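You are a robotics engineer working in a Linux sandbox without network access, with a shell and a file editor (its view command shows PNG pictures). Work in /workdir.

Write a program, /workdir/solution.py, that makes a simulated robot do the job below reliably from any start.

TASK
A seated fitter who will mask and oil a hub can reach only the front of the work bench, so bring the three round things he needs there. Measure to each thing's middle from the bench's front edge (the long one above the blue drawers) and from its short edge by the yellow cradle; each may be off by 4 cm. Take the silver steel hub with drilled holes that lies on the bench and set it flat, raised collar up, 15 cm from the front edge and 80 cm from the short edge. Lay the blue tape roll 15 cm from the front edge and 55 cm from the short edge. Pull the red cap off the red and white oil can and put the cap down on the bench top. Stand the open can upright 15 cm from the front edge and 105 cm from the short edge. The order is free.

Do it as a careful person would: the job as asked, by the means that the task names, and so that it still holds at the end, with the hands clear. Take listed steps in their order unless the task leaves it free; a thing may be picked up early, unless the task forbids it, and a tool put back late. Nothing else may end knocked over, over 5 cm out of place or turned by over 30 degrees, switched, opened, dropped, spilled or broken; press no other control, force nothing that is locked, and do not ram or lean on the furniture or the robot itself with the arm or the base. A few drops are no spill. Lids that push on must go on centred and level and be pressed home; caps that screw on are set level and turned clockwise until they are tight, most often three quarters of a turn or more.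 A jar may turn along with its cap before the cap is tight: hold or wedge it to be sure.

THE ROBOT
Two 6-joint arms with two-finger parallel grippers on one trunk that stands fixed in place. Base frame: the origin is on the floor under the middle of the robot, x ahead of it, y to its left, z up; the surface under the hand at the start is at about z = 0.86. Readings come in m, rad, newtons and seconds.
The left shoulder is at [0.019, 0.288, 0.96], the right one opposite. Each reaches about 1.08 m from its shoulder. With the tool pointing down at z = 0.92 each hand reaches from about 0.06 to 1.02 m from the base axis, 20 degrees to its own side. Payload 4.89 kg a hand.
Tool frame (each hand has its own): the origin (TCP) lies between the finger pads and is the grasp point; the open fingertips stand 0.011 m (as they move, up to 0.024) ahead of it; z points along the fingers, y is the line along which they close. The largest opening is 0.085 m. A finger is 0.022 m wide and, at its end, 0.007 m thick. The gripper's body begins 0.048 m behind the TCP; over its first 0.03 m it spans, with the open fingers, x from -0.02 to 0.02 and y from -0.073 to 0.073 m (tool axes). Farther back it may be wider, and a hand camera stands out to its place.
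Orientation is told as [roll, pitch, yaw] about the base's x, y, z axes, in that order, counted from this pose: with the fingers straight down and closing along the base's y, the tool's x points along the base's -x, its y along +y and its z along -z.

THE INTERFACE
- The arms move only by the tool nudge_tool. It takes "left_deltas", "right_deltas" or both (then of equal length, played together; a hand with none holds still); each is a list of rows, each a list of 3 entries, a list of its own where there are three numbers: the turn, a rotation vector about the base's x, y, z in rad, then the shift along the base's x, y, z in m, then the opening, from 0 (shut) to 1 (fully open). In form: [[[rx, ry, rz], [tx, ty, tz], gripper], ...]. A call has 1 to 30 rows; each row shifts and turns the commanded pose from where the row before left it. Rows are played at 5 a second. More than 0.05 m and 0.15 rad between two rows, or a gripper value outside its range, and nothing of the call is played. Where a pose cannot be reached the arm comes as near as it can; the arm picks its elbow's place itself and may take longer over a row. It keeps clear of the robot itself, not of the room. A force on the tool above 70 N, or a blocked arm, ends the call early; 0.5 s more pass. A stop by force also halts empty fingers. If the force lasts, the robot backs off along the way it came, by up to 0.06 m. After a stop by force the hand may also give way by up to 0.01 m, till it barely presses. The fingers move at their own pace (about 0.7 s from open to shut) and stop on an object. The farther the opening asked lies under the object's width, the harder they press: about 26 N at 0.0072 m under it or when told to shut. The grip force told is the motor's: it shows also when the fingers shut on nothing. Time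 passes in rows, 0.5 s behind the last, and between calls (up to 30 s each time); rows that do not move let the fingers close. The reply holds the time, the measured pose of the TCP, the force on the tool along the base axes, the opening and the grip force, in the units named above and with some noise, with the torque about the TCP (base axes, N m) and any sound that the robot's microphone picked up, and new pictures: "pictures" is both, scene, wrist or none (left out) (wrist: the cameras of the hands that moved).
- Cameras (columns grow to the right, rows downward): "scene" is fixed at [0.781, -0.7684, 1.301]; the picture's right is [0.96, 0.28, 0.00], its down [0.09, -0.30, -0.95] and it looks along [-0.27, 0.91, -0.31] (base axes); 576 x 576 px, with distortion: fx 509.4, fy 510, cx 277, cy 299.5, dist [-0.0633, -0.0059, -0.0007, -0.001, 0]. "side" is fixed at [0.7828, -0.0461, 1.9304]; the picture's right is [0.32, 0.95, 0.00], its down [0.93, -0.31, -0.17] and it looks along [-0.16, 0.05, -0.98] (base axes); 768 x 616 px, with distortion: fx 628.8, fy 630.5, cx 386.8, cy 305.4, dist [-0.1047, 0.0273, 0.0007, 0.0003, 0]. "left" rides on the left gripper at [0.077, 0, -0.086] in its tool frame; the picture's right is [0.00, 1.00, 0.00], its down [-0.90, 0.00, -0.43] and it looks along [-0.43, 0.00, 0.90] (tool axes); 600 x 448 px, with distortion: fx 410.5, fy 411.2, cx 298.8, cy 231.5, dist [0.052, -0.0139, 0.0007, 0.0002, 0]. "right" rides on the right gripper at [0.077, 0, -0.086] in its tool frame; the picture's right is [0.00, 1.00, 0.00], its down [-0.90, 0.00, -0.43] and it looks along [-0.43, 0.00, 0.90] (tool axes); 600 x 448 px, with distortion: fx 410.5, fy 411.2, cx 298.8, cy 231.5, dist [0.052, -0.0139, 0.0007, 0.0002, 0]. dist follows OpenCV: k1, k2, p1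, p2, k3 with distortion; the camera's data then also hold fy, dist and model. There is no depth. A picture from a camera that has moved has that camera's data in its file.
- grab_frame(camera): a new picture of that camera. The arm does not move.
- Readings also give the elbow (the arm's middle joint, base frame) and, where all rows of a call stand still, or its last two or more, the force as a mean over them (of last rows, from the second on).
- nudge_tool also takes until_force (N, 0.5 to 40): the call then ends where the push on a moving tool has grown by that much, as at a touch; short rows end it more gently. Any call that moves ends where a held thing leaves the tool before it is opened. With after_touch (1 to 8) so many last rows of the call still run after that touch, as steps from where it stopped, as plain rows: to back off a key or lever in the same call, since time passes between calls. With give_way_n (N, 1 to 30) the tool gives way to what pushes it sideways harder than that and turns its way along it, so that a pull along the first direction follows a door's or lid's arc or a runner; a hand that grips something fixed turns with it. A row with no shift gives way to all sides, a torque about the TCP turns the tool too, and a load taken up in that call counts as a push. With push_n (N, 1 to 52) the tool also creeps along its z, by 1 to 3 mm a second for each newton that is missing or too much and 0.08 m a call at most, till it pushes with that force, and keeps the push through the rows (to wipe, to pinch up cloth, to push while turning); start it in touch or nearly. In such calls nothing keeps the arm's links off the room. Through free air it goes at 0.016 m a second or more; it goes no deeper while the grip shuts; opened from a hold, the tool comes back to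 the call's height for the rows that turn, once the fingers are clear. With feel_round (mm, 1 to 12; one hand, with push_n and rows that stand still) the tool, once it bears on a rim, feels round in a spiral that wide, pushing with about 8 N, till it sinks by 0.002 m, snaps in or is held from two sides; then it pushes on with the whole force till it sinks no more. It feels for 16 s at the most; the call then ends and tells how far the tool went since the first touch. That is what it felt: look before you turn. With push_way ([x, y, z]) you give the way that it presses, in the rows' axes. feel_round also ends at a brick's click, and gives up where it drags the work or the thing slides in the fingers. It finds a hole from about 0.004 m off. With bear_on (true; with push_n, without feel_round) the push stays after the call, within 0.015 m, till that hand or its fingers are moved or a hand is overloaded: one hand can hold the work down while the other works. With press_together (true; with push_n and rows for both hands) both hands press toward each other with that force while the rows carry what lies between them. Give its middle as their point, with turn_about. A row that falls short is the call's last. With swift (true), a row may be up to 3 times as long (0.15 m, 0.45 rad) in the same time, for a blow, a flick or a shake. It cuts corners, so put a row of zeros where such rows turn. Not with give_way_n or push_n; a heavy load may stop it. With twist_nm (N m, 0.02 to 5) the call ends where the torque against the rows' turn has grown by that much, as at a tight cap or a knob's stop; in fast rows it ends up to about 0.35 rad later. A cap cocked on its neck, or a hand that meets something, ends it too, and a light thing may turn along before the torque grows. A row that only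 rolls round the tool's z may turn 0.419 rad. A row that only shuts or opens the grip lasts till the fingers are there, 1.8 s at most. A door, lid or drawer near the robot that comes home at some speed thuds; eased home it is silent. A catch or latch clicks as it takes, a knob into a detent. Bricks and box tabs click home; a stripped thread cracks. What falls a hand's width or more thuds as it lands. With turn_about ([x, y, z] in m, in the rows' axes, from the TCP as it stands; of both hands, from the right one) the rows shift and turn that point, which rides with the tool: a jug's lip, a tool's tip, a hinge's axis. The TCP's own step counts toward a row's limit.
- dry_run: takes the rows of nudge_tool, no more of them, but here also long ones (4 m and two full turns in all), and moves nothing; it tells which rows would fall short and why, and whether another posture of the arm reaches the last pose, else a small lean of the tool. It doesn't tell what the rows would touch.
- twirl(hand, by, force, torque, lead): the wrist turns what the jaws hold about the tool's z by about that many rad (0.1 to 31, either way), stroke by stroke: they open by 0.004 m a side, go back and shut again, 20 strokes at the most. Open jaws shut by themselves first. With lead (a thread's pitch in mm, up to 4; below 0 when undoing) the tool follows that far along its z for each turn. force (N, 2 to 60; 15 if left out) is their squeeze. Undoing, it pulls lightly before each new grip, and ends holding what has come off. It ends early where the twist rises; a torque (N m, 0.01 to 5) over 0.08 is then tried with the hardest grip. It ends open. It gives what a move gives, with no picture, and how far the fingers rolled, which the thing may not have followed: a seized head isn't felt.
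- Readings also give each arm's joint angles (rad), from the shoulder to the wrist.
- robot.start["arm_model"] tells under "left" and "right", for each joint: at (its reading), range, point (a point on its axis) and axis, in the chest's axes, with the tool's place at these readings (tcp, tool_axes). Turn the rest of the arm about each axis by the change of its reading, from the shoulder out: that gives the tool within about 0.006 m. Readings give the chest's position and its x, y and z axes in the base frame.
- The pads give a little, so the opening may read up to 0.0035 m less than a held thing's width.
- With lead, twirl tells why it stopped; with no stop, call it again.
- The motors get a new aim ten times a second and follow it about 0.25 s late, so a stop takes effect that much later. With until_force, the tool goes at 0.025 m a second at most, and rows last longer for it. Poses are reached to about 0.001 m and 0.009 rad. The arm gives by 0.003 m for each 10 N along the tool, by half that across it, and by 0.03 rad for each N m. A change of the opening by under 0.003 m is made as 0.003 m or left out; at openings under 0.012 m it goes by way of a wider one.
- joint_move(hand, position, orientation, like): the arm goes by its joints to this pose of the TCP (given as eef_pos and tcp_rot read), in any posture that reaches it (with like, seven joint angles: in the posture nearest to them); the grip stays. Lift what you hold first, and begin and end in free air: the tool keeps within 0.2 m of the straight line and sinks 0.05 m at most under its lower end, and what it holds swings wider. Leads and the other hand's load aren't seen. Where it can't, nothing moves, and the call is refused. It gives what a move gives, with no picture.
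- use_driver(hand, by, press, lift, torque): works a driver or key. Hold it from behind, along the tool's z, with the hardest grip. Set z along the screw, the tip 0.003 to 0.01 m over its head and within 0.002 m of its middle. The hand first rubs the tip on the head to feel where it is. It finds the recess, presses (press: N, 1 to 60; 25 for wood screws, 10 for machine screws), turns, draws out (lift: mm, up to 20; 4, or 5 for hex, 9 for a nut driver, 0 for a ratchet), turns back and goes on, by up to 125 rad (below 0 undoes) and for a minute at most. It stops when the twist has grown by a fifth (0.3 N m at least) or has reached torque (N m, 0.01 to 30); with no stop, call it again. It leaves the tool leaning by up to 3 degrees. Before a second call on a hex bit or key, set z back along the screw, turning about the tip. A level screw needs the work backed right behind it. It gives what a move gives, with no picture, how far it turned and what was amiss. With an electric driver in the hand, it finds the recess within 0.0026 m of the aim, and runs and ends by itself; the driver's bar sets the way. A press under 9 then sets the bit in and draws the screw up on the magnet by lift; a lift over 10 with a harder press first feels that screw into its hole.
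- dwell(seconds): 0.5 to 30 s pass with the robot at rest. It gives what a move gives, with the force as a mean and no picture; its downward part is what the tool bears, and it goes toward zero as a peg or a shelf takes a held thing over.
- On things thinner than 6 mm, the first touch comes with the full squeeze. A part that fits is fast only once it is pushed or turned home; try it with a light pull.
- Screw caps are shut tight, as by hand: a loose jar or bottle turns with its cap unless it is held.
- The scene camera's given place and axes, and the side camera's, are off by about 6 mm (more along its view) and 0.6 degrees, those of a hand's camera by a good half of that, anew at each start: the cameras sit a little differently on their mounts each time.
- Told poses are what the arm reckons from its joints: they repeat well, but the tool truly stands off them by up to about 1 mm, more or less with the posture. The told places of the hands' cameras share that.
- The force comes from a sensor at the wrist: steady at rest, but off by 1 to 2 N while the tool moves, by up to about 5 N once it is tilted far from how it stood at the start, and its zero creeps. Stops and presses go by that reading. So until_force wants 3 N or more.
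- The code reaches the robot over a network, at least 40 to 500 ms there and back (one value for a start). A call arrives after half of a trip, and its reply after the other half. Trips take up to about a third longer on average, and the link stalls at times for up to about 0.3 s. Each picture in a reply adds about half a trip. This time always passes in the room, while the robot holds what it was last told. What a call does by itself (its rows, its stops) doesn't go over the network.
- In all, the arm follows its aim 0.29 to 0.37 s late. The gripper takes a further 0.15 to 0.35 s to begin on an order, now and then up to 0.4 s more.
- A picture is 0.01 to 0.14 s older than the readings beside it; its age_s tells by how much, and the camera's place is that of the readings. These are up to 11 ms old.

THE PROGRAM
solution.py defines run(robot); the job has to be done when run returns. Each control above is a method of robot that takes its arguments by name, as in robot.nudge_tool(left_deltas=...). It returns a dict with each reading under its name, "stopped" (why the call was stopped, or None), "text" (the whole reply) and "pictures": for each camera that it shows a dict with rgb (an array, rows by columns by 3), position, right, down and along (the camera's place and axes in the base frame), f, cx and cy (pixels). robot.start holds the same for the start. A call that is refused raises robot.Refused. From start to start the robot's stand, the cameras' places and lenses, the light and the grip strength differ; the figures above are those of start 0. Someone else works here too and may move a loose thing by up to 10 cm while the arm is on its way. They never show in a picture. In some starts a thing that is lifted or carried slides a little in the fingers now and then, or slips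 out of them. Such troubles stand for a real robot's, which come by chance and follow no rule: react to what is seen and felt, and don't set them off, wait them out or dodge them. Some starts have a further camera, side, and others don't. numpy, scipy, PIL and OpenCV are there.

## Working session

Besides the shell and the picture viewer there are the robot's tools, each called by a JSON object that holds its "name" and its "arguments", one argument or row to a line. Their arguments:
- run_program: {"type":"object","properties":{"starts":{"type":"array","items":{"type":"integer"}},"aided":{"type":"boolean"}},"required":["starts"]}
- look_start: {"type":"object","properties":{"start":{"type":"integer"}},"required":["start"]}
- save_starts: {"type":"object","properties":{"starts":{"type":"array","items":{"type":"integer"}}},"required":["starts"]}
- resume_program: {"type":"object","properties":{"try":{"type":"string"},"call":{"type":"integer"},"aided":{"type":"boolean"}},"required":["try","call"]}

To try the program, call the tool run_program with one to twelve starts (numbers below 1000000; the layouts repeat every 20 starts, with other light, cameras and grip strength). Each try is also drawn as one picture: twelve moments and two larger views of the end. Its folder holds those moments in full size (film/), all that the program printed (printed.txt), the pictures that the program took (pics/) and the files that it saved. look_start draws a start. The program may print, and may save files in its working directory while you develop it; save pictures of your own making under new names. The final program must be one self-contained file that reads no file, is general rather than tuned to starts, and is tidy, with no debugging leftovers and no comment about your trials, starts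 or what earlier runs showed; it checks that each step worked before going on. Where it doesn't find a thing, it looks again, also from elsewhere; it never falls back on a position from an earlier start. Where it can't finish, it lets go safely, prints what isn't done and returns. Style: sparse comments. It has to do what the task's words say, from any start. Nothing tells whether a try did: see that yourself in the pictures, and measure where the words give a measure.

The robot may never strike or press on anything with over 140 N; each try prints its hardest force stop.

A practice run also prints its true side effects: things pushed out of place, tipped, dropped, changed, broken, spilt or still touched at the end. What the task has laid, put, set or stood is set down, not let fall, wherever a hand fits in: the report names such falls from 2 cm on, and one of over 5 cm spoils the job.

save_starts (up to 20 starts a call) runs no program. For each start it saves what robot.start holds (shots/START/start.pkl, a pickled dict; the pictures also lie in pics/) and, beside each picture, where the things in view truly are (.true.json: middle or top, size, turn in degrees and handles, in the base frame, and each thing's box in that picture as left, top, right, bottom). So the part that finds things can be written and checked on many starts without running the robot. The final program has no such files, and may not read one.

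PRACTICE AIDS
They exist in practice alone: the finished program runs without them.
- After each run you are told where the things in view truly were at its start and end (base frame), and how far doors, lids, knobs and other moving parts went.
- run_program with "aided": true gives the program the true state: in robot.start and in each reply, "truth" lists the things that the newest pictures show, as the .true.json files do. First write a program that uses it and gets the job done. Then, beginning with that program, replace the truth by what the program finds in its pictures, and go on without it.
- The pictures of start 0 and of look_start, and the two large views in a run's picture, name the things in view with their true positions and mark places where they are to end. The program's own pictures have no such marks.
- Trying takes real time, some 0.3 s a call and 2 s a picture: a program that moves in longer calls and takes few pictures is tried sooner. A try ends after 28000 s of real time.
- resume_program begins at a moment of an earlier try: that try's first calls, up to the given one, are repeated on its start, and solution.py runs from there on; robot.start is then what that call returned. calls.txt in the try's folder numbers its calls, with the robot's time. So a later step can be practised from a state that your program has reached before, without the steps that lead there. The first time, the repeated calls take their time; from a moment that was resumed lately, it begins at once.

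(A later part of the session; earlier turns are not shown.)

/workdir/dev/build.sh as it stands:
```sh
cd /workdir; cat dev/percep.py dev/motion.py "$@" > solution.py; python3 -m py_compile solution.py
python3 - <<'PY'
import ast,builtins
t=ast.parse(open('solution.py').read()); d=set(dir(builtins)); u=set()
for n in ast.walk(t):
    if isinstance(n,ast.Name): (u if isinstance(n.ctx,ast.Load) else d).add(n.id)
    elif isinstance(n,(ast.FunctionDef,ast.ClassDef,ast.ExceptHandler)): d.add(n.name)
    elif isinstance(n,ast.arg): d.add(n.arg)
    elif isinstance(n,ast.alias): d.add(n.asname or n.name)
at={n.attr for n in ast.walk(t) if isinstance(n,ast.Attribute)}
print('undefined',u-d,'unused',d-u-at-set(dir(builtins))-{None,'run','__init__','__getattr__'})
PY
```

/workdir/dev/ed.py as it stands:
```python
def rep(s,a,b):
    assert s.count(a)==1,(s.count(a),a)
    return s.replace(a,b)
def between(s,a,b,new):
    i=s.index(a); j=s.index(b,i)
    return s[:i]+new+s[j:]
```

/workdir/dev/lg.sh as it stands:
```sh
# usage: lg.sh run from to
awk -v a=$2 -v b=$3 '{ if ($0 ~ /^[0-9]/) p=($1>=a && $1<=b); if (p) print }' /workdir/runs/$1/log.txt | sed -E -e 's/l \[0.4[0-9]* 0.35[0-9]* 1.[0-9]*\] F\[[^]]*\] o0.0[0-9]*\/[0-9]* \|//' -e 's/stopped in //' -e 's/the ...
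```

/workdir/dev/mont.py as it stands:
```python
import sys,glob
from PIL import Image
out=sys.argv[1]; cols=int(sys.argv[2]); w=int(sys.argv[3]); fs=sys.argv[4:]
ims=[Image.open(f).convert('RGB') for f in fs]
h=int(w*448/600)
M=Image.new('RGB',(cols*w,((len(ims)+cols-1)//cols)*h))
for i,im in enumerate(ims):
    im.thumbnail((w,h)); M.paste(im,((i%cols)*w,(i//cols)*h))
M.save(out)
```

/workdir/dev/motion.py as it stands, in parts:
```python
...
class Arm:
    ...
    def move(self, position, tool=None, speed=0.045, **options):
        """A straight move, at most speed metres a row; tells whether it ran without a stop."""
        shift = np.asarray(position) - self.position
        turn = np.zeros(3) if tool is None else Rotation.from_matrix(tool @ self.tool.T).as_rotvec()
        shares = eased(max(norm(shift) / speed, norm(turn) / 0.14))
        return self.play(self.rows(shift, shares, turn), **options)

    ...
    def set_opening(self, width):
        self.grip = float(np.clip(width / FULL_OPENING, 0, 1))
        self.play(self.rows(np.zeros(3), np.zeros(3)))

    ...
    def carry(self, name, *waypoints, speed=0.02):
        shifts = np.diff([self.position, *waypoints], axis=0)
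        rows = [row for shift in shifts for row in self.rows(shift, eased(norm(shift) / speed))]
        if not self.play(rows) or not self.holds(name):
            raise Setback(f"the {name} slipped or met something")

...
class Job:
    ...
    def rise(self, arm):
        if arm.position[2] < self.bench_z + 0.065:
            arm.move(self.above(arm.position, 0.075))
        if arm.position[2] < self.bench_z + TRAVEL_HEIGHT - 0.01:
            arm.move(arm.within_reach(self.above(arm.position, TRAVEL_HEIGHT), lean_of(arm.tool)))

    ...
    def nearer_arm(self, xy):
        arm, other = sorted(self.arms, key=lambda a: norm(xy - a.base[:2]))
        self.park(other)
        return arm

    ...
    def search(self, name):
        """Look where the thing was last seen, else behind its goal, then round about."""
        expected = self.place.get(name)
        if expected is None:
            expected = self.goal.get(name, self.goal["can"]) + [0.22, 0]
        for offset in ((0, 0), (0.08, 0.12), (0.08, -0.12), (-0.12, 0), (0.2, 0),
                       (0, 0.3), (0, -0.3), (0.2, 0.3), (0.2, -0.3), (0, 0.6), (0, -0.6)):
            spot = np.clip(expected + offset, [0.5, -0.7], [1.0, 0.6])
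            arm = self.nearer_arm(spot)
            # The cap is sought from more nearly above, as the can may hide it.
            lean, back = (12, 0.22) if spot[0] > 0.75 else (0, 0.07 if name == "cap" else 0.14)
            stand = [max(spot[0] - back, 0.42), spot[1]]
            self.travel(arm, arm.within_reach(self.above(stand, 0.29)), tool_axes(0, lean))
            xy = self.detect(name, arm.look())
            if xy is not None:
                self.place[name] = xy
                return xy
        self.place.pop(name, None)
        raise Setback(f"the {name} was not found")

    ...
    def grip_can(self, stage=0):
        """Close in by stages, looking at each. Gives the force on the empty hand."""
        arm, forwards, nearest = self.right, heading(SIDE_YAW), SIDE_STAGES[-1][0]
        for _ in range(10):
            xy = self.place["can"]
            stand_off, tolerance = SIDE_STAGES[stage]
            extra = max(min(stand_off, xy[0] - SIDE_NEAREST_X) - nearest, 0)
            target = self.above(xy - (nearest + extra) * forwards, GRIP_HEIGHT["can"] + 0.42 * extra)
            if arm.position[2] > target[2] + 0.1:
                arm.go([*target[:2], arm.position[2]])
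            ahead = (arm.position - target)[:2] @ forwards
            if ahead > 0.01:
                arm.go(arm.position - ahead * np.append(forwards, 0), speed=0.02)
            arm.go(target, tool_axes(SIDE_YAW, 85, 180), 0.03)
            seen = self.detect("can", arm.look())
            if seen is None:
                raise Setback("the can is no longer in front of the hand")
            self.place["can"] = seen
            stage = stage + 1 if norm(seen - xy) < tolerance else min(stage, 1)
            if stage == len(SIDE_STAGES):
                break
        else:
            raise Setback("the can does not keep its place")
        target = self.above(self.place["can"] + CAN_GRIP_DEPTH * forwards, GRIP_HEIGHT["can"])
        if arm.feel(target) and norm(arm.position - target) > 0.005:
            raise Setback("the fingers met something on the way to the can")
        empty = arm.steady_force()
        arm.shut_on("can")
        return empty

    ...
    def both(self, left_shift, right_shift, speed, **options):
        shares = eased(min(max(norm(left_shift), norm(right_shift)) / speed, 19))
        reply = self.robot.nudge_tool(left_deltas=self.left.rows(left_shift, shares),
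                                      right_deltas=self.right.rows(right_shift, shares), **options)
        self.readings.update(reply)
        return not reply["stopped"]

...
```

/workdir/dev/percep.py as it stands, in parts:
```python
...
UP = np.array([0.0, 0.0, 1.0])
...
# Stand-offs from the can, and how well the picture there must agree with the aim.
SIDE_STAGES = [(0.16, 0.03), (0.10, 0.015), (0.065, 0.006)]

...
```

{"name": "run_program", "arguments": {
  "starts": [20,21,22,23,24,26,27,28],
  "aided": true
}}

```text
start 20: the program ran to its end; ended at 511 s after 224 calls; force stops 0; side effects: none; picture: runs/013_start20/film.png
truly, at the start (base frame, m): drilled steel hub middle [0.82, 0.06, 0.877], turned -90.0 degrees; work bench top [0.84, -0.25, 0.86], turned -90.0 degrees; masking tape middle [0.88, 0.32, 0.872], turned -90.0 degrees; penetrating oil can middle [0.83, -0.18, 0.941], turned -90.0 degrees; lid middle [0.83, -0.18, 1.013], turned -90.0 degrees
truly, at the end (base frame, m): drilled steel hub middle [0.572, 0.015, 0.877], turned -95.0 degrees; work bench top [0.84, -0.25, 0.86], turned -90.0 degrees; masking tape middle [0.576, 0.266, 0.872], turned -84.0 degrees; penetrating oil can middle [0.572, -0.234, 0.941], turned -90.0 degrees; lid middle [0.714, -0.236, 0.883], turned -90.0 degrees
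truly, parts that move: left bench drawer slides from 0 (shut) to 340 (open) mm: 0 at the start, 0 to 0 on the way, 0 at the end; small spray bottle trigger turns from 0 (shut) to 20 (open) degrees: -0 at the start, -0 to -0 on the way, -0 at the end; right bench drawer slides from 0 (shut) to 340 (open) mm: 0 at the start, 0 to 0 on the way, 0 at the end; feeder index button slides from 0 (shut) to 4 (open) mm: -0 at the start, -0 to -0 on the way, -0 at the end
INJECT {'can': [0.09, 0.05], 'hub': [0.1, -0.02], 'tape': [0.05, -0.09]}
displaced at call 69
Setback: the tape is no longer under the hand
All done.

start 21: the program ran to its end; ended at 471 s after 208 calls; force stops 0; side effects: none; picture: runs/013_start21/film.png
truly, at the start (base frame, m): drilled steel hub middle [0.82, -0.04, 0.877], turned -90.0 degrees; work bench top [0.84, -0.35, 0.86], turned -90.0 degrees; masking tape middle [0.88, 0.22, 0.872], turned -90.0 degrees; penetrating oil can middle [0.83, -0.28, 0.941], turned -90.0 degrees; lid middle [0.83, -0.28, 1.013], turned -90.0 degrees
truly, at the end (base frame, m): drilled steel hub middle [0.57, -0.084, 0.877], turned -87.0 degrees; work bench top [0.84, -0.35, 0.86], turned -90.0 degrees; masking tape middle [0.573, 0.167, 0.872], turned -92.0 degrees; penetrating oil can middle [0.571, -0.333, 0.941], turned -90.0 degrees; lid middle [0.701, -0.276, 0.883], turned -90.0 degrees
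truly, parts that move: left bench drawer slides from 0 (shut) to 340 (open) mm: 0 at the start, 0 to 0 on the way, 0 at the end; small spray bottle trigger turns from 0 (shut) to 20 (open) degrees: -0 at the start, -0 to -0 on the way, -0 at the end; right bench drawer slides from 0 (shut) to 340 (open) mm: 0 at the start, 0 to 0 on the way, 0 at the end; feeder index button slides from 0 (shut) to 4 (open) mm: -0 at the start, -0 to -0 on the way, -0 at the end
INJECT {'can': [0.09, -0.04], 'hub': [-0.03, 0.1], 'tape': [0.07, 0.07]}
displaced at call 70
All done.

start 22: the program ran to its end; ended at 535 s after 217 calls; force stops 0; side effects: none; picture: runs/013_start22/film.png
truly, at the start (base frame, m): drilled steel hub middle [0.82, 0.01, 0.877], turned -90.0 degrees; work bench top [0.84, -0.3, 0.86], turned -90.0 degrees; masking tape middle [0.88, 0.27, 0.872], turned -90.0 degrees; penetrating oil can middle [0.83, -0.23, 0.941], turned -90.0 degrees; lid middle [0.83, -0.23, 1.013], turned -90.0 degrees
truly, at the end (base frame, m): drilled steel hub middle [0.569, -0.033, 0.877], turned -93.0 degrees; work bench top [0.84, -0.3, 0.86], turned -90.0 degrees; masking tape middle [0.57, 0.218, 0.872], turned -93.0 degrees; penetrating oil can middle [0.568, -0.283, 0.941], turned -91.0 degrees; lid middle [0.71, -0.263, 0.883], turned -91.0 degrees
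truly, parts that move: left bench drawer slides from 0 (shut) to 340 (open) mm: 0 at the start, 0 to 0 on the way, 0 at the end; small spray bottle trigger turns from 0 (shut) to 20 (open) degrees: -0 at the start, -0 to -0 on the way, -0 at the end
INJECT {'can': [0.1, -0.01], 'hub': [0.07, -0.07], 'tape': [0.09, 0.04]}
displaced at call 70
All done.

start 23: the program ran to its end; ended at 478 s after 208 calls; force stops 0; side effects: none; picture: runs/013_start23/film.png
truly, at the start (base frame, m): drilled steel hub middle [0.82, 0.06, 0.877], turned -90.0 degrees; work bench top [0.84, -0.25, 0.86], turned -90.0 degrees; masking tape middle [0.88, 0.32, 0.872], turned -90.0 degrees; penetrating oil can middle [0.83, -0.18, 0.941], turned -90.0 degrees; lid middle [0.83, -0.18, 1.013], turned -90.0 degrees
truly, at the end (base frame, m): drilled steel hub middle [0.571, 0.016, 0.877], turned -91.0 degrees; work bench top [0.84, -0.25, 0.86], turned -90.0 degrees; masking tape middle [0.572, 0.267, 0.872], turned -91.0 degrees; penetrating oil can middle [0.569, -0.233, 0.941], turned -90.0 degrees; lid middle [0.711, -0.236, 0.883], turned -90.0 degrees
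truly, parts that move: left bench drawer slides from 0 (shut) to 340 (open) mm: 0 at the start, 0 to 0 on the way, 0 at the end; small spray bottle trigger turns from 0 (shut) to 20 (open) degrees: -0 at the start, -0 to -0 on the way, -0 at the end; feeder index button slides from 0 (shut) to 4 (open) mm: -0 at the start, -0 to -0 on the way, -0 at the end
INJECT {'can': [0.06, -0.08], 'hub': [0.01, -0.1], 'tape': [0.03, 0.1]}
displaced at call 72
All done.

start 24: the program ran to its end; ended at 468 s after 207 calls; force stops 0; side effects: none; picture: runs/013_start24/film.png
truly, at the start (base frame, m): drilled steel hub middle [0.82, -0.04, 0.877], turned -90.0 degrees; work bench top [0.84, -0.35, 0.86], turned -90.0 degrees; masking tape middle [0.88, 0.22, 0.872], turned -90.0 degrees; penetrating oil can middle [0.83, -0.28, 0.941], turned -90.0 degrees; lid middle [0.83, -0.28, 1.013], turned -90.0 degrees
truly, at the end (base frame, m): drilled steel hub middle [0.568, -0.083, 0.877], turned -92.0 degrees; work bench top [0.84, -0.35, 0.86], turned -90.0 degrees; masking tape middle [0.574, 0.168, 0.872], turned -88.0 degrees; penetrating oil can middle [0.565, -0.334, 0.941], turned -90.0 degrees; lid middle [0.697, -0.274, 0.883], turned -90.0 degrees
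truly, parts that move: left bench drawer slides from 0 (shut) to 340 (open) mm: 0 at the start, 0 to 0 on the way, 0 at the end; small spray bottle trigger turns from 0 (shut) to 20 (open) degrees: -0 at the start, -0 to -0 on the way, -0 at the end; feeder index button slides from 0 (shut) to 4 (open) mm: -0 at the start, -0 to -0 on the way, -0 at the end
INJECT {'can': [0.1, 0.0], 'hub': [-0.01, -0.1], 'tape': [0.09, 0.05]}
displaced at call 70
All done.

start 26: the program ran to its end; ended at 494 s after 216 calls; force stops 0; side effects: none; picture: runs/013_start26/film.png
truly, at the start (base frame, m): drilled steel hub middle [0.82, 0.06, 0.877], turned -90.0 degrees; work bench top [0.84, -0.25, 0.86], turned -90.0 degrees; masking tape middle [0.88, 0.32, 0.872], turned -90.0 degrees; penetrating oil can middle [0.83, -0.18, 0.941], turned -90.0 degrees; lid middle [0.83, -0.18, 1.013], turned -90.0 degrees
truly, at the end (base frame, m): drilled steel hub middle [0.571, 0.016, 0.877], turned -93.0 degrees; work bench top [0.84, -0.25, 0.86], turned -90.0 degrees; masking tape middle [0.574, 0.267, 0.872], turned -87.0 degrees; penetrating oil can middle [0.574, -0.234, 0.941], turned -90.0 degrees; lid middle [0.714, -0.236, 0.883], turned -87.0 degrees
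truly, parts that move: left bench drawer slides from 0 (shut) to 340 (open) mm: 0 at the start, 0 to 0 on the way, 0 at the end; small spray bottle trigger turns from 0 (shut) to 20 (open) degrees: -0 at the start, -0 to -0 on the way, -0 at the end; feeder index button slides from 0 (shut) to 4 (open) mm: -0 at the start, -0 to -0 on the way, -0 at the end
INJECT {'can': [0.08, -0.05], 'hub': [0.09, -0.05], 'tape': [0.1, 0.03]}
displaced at call 70
All done.

start 27: the program ran to its end; ended at 556 s after 214 calls; force stops 0; side effects: none; picture: runs/013_start27/film.png
truly, at the start (base frame, m): drilled steel hub middle [0.82, -0.04, 0.877], turned -90.0 degrees; work bench top [0.84, -0.35, 0.86], turned -90.0 degrees; masking tape middle [0.88, 0.22, 0.872], turned -90.0 degrees; penetrating oil can middle [0.83, -0.28, 0.941], turned -90.0 degrees; lid middle [0.83, -0.28, 1.013], turned -90.0 degrees
truly, at the end (base frame, m): drilled steel hub middle [0.569, -0.082, 0.877], turned -83.0 degrees; work bench top [0.84, -0.35, 0.86], turned -90.0 degrees; masking tape middle [0.573, 0.167, 0.872], turned -88.0 degrees; penetrating oil can middle [0.568, -0.332, 0.941], turned -91.0 degrees; lid middle [0.697, -0.274, 0.883], turned -91.0 degrees
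truly, parts that move: left bench drawer slides from 0 (shut) to 340 (open) mm: 0 at the start, 0 to 0 on the way, 0 at the end; small spray bottle trigger turns from 0 (shut) to 20 (open) degrees: -0 at the start, -0 to -0 on the way, -0 at the end; right bench drawer slides from 0 (shut) to 340 (open) mm: 0 at the start, 0 to 0 on the way, 0 at the end; feeder index button slides from 0 (shut) to 4 (open) mm: -0 at the start, -0 to -0 on the way, -0 at the end
INJECT {'can': [0.07, -0.07], 'hub': [0.04, -0.09], 'tape': [-0.0, -0.1]}
displaced at call 70
All done.

start 28: the program ran to its end; ended at 555 s after 223 calls; force stops 0; side effects: none; picture: runs/013_start28/film.png
truly, at the start (base frame, m): drilled steel hub middle [0.82, 0.01, 0.877], turned -90.0 degrees; work bench top [0.84, -0.3, 0.86], turned -90.0 degrees; masking tape middle [0.88, 0.27, 0.872], turned -90.0 degrees; penetrating oil can middle [0.83, -0.23, 0.941], turned -90.0 degrees; lid middle [0.83, -0.23, 1.013], turned -90.0 degrees
truly, at the end (base frame, m): drilled steel hub middle [0.568, -0.037, 0.877], turned -97.0 degrees; work bench top [0.84, -0.3, 0.86], turned -90.0 degrees; masking tape middle [0.569, 0.214, 0.872], turned -90.0 degrees; penetrating oil can middle [0.569, -0.286, 0.941], turned -91.0 degrees; lid middle [0.709, -0.265, 0.883], turned -90.0 degrees
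truly, parts that move: left bench drawer slides from 0 (shut) to 340 (open) mm: 0 at the start, 0 to 0 on the way, 0 at the end; small spray bottle trigger turns from 0 (shut) to 20 (open) degrees: -0 at the start, -0 to -0 on the way, -0 at the end; feeder index button slides from 0 (shut) to 4 (open) mm: -0 at the start, -0 to -0 on the way, -0 at the end
INJECT {'can': [0.1, -0.02], 'hub': [0.1, 0.02], 'tape': [0.05, 0.09]}
displaced at call 72
All done.
```

```bash
cd /workdir && ls runs/013*/miss* | grep -v seated; sh dev/lg.sh 013_start20 82 94; echo; n=$(grep -n "draw_hub" runs/013_start28/log.txt | head -1 | cut -d: -f2 | cut -d' ' -f1); sh dev/lg.sh 013_start28 $n $((n+14)); python3 dev/mont.py /tmp/m.png 3 500 $(ls runs/013_start20/pics/*_left.png | sed -n '9,14p')
```

```text
runs/013_start20/miss_find_tape_90.pkl
82 189.4 look<search right  
      find_can_foot [0.9173, -0.1298]
      find_seated_cap [0.913, -0.1312, 0.0, 0.0, 1.0]
83 191.8 park<nearer_arm<search  r [0.4404 -0.3571 1.2005] F[0.4 0.2 0.3] o0.0853/0 
84 195.2 travel<search  l [0.573 0.0158 1.1491] F[0.2 -0.2 0.1] o0.0853/0 
85 195.2 look<search left  
      find_hub [0.8667, 0.0466]
86 199.0 travel<search<looks_done  l [0.572 0.2659 1.1506] F[-0.2 -0.1 0.0] o0.0853/0 
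87 199.0 look<search<looks_done left  
      find_tape [0.9357, 0.2349]
88 202.1 travel<reach_down<move_tape  l [0.8831 0.2904 1.1201] F[0.2 -0.3 0.6] o0.0551/0 
   TRUE masking tape [1.003, 0.278, 0.872] -87.0 0
89 210.5 travel<reach_down<move_tape  l [0.9458 0.2809 0.9385] F[0.3 -0.1 0.3] o0.0551/0 
90 210.5 look<reach_down<move_tape left  
      find_tape None
91 212.7 rise<park<let_go  l [0.8842 0.2913 1.1201] F[0.0 -0.2 0.1] o0.0551/0 
92 216.7 park<let_go<clear_hands  l [0.4401 0.3576 1.2003] F[0.2 0.1 0.2] o0.0551/0 
93 219.6 travel<search<looks_done  l [0.7152 0.234 1.1505] F[-0.3 -0.3 0.3] o0.0551/0 
94 219.6 look<search<looks_done left  
      find_tape [1.0049, 0.278]

169 426.7 travel<reach_down<draw_hub_closer  l [0.8514 0.0524 1.1203] F[0.2 -0.2 -0.9] o0.0000/30 
170 435.0 travel<reach_down<draw_hub_closer  l [0.9018 0.0273 0.9465] F[0.5 -0.8 -0.7] o0.0000/29 
171 435.0 look<reach_down<draw_hub_closer left  
      find_hub [0.9061, 0.027]
172 440.1 feel<feel_down<reach_down  l [0.9059 0.0277 0.8962] F[0.5 -0.6 -0.5] o0.0000/30 
   TRUE drilled steel hub [0.852, 0.014, 0.877] -97.0 0
173 445.4 draw_hub_closer<move_hub  l [0.8413 0.0151 0.9014] F[11.3 3.4 6.4] o0.0000/30 
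174 446.6 draw_hub_closer<move_hub  l [0.8431 0.0142 0.8959] F[0.1 -0.9 -0.6] o0.0000/29 
175 448.0 rise<travel<search  l [0.8434 0.0143 0.9353] F[0.7 -0.2 -1.1] o0.0000/30 
176 450.3 rise<travel<search  l [0.8357 0.0186 1.1209] F[0.1 -0.8 -1.0] o0.0000/30 
177 452.9 travel<search<draw_hub_closer  l [0.617 0.0138 1.1502] F[0.7 -0.7 -0.6] o0.0000/30 
178 452.9 look<search<draw_hub_closer left  
      find_hub [0.8466, 0.0148]
179 457.9 park<flank_hub<move_hub  l [0.4411 0.357 1.2004] F[0.5 -0.3 -0.2] o0.0000/30 
180 462.4 flank_hub<move_hub  l [0.8138 0.1846 1.1193] F[0.5 -0.3 0.2] o0.0851/0 
181 467.0 flank_hub<move_hub  r [0.8067 -0.1585 1.121] F[-0.4 -0.4 0.0] o0.0851/0 
182 470.0 both<both_beside_hub<flank_hub  l [0.8469 0.1272 0.9257] F[0.0 0.0 0.5] o0.0851/0 | r [0.8472 -0.0985 0.9247] F[-0.5 -0.1 0.6] o0.0851/0 
183 470.0 look<flank_hub<move_hub left  
```

View /tmp/m.png

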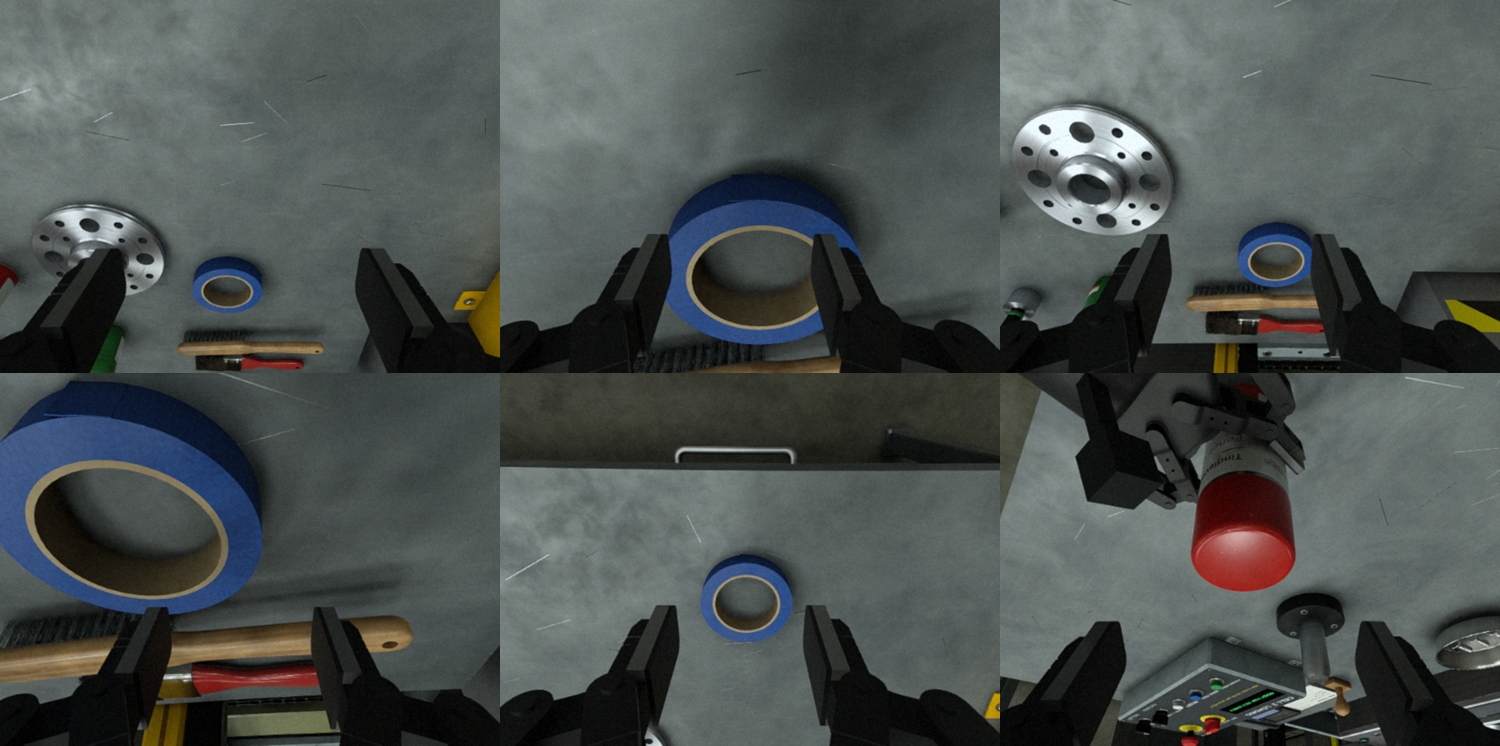

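```bash
cd /workdir && for r in 009_start13 010_start10 011_start9; do echo == $r; grep -v "TRUE lid" runs/$r/log.txt | grep -B5 "set_opening<move_can" | grep -E "TRUE|carry_can|--" | sed -E -e 's/l \[0.4[0-9]* 0.35[0-9]* 1.[0-9]*\] F\[[^]]*\] o0.0[0-9]*\/[0-9]* \|//' -e 's/the force on the tool changed.*/TOUCH/' | cut -c1-170; done
python3 - <<'E'
exec(open('dev/ed.py').read())
p=open('dev/percep.py').read()
p=rep(p,'[(0.16, 0.03), (0.10, 0.015), (0.065, 0.006)]','[(0.16, 0.03), (0.125, 0.02), (0.095, 0.012), (0.065, 0.006)]')
open('dev/percep.py','w').write(p)
m=open('dev/motion.py').read()
m=rep(m,'''            arm = self.nearer_arm(spot)
''','''            arm = self.nearer_arm(spot)
            self.rise(arm)
            arm.grip = 1.0
''')
m=rep(m,'''        for _ in range(10):
            xy = self.place["can"]''','''        for _ in range(14):
            xy = self.place["can"]''')
open('dev/motion.py','w').write(m)
E
cat > dev/fault_hub.py <<'E'


# ---- fault injection: hub and tape are let fall ----
_run2=run
def run(robot):
    st={'hub':0,'tape':0}; both=Job.both; carry=Arm.carry
    def b(s,l,r,speed,**o):
        if speed==.016 and st['hub']<3:
            st['hub']+=1; print('INJECT hub')
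            both(s,.2*l+[0,.02,0],.2*r-[0,.02,0],.01)
            if st['hub']==2: return both(s,.3*l-[0,.02,0],.3*r+[0,.02,0],.01)
            return True
        return both(s,l,r,speed,**o)
    def c(self,name,*w,speed=.02):
        if name=='tape' and speed==.02 and not st['tape']:
            st['tape']=1; print('INJECT tape'); p=self.position
            self.move(p+.3*(w[0]-p)); self.set_opening(.03); self.move(self.position+.012*UP); self.grip=0.
        return carry(self,name,*w,speed=speed)
    Job.both=b; Arm.carry=c
    _run2(robot)
E
sh dev/build.sh dev/logwrap.py dev/fault_hub.py
```

```text
== 009_start13
52 116.9 carry_can<move_can  r [0.772 -0.2944 0.9612] F[-1.3 3.6 -3.3] o0.0648/36 
53 118.1 steady_force<carry_can<move_can   r [0.772 -0.2944 0.9611] F[-1.6 3.4 -3.1] o0.0648/37 
   TRUE penetrating oil can [0.765, -0.293, 0.941] -90.0 0
== 010_start10
   TRUE penetrating oil can [0.832, -0.281, 0.941] -92.0 0
30 63.0 carry<c<carry_can  r [0.8351 -0.2821 0.9623] F[0.1 6.0 1.4] o0.0648/29 
31 64.3 steady_force<carry_can<move_can   r [0.8351 -0.2821 0.9623] F[0.1 6.3 1.8] o0.0648/28 
--
47 101.6 steady_force<carry_can<move_can   r [0.6429 -0.3218 0.9609] F[0.4 6.4 -0.9] o0.0648/29 
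   TRUE penetrating oil can [0.582, -0.333, 0.941] -91.0 0
48 105.9 carry_can<move_can  r [0.5867 -0.3333 0.9623] F[0.0 5.0 2.3] o0.0656/0 stopped in row 18 (right hand): TOUCH
49 107.1 steady_force<carry_can<move_can   r [0.5875 -0.3329 0.9621] F[-0.5 5.4 4.8] o0.0648/28 
== 011_start9
39 84.1 steady_force<carry_can<move_can   r [0.6397 -0.2218 0.9614] F[1.3 0.9 -2.2] o0.0648/38 
   TRUE penetrating oil can [0.623, -0.224, 0.941] -89.0 0
40 86.5 carry_can<move_can  r [0.625 -0.2248 0.962] F[1.0 -0.5 0.8] o0.0648/38 stopped in row 9 (right hand): TOUCH
41 87.5 steady_force<carry_can<move_can   r [0.6253 -0.2247 0.962] F[1.3 -0.4 0.3] o0.0648/38 
undefined set() unused {'_'}
```

{"name": "run_program", "arguments": {
  "starts": [29,30],
  "aided": true
}}

```text
start 29: the program ran to its end; ended at 507 s after 230 calls; force stops 0; side effects: none; picture: runs/014_start29/film.png
truly, at the start (base frame, m): drilled steel hub middle [0.82, 0.06, 0.877], turned -90.0 degrees; work bench top [0.84, -0.25, 0.86], turned -90.0 degrees; masking tape middle [0.88, 0.32, 0.872], turned -90.0 degrees; penetrating oil can middle [0.83, -0.18, 0.941], turned -90.0 degrees; lid middle [0.83, -0.18, 1.013], turned -90.0 degrees
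truly, at the end (base frame, m): drilled steel hub middle [0.572, 0.017, 0.877], turned -89.0 degrees; work bench top [0.84, -0.25, 0.86], turned -90.0 degrees; masking tape middle [0.57, 0.269, 0.872], turned -93.0 degrees; penetrating oil can middle [0.572, -0.232, 0.941], turned -90.0 degrees; lid middle [0.715, -0.235, 0.883], turned -89.0 degrees
truly, parts that move: left bench drawer slides from 0 (shut) to 340 (open) mm: 0 at the start, 0 to 0 on the way, 0 at the end; small spray bottle trigger turns from 0 (shut) to 20 (open) degrees: -0 at the start, -0 to -0 on the way, -0 at the end; feeder index button slides from 0 (shut) to 4 (open) mm: -0 at the start, -0 to -0 on the way, -0 at the end
INJECT tape
Setback: the tape slipped or met something
INJECT hub
Setback: the hub slipped or met something
INJECT hub
Setback: the hub slipped or met something
INJECT hub
Setback: the hub slipped or met something
All done.

start 30: the program ran to its end; ended at 475 s after 229 calls; force stops 0; side effects: none; picture: runs/014_start30/film.png
truly, at the start (base frame, m): drilled steel hub middle [0.82, -0.04, 0.877], turned -90.0 degrees; work bench top [0.84, -0.35, 0.86], turned -90.0 degrees; masking tape middle [0.88, 0.22, 0.872], turned -90.0 degrees; penetrating oil can middle [0.83, -0.28, 0.941], turned -90.0 degrees
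truly, at the end (base frame, m): drilled steel hub middle [0.57, -0.084, 0.877], turned -90.0 degrees; work bench top [0.84, -0.35, 0.86], turned -90.0 degrees; masking tape middle [0.57, 0.166, 0.872], turned -89.0 degrees; penetrating oil can middle [0.569, -0.335, 0.941], turned -90.0 degrees; lid middle [0.697, -0.276, 0.883], turned -90.0 degrees
truly, parts that move: left bench drawer slides from 0 (shut) to 340 (open) mm: 0 at the start, 0 to 0 on the way, 0 at the end; small spray bottle trigger turns from 0 (shut) to 20 (open) degrees: -0 at the start, -0 to -0 on the way, -0 at the end
INJECT tape
Setback: the tape slipped or met something
INJECT hub
Setback: the hub slipped or met something
INJECT hub
Setback: the hub slipped or met something
INJECT hub
Setback: the hub slipped or met something
All done.
```

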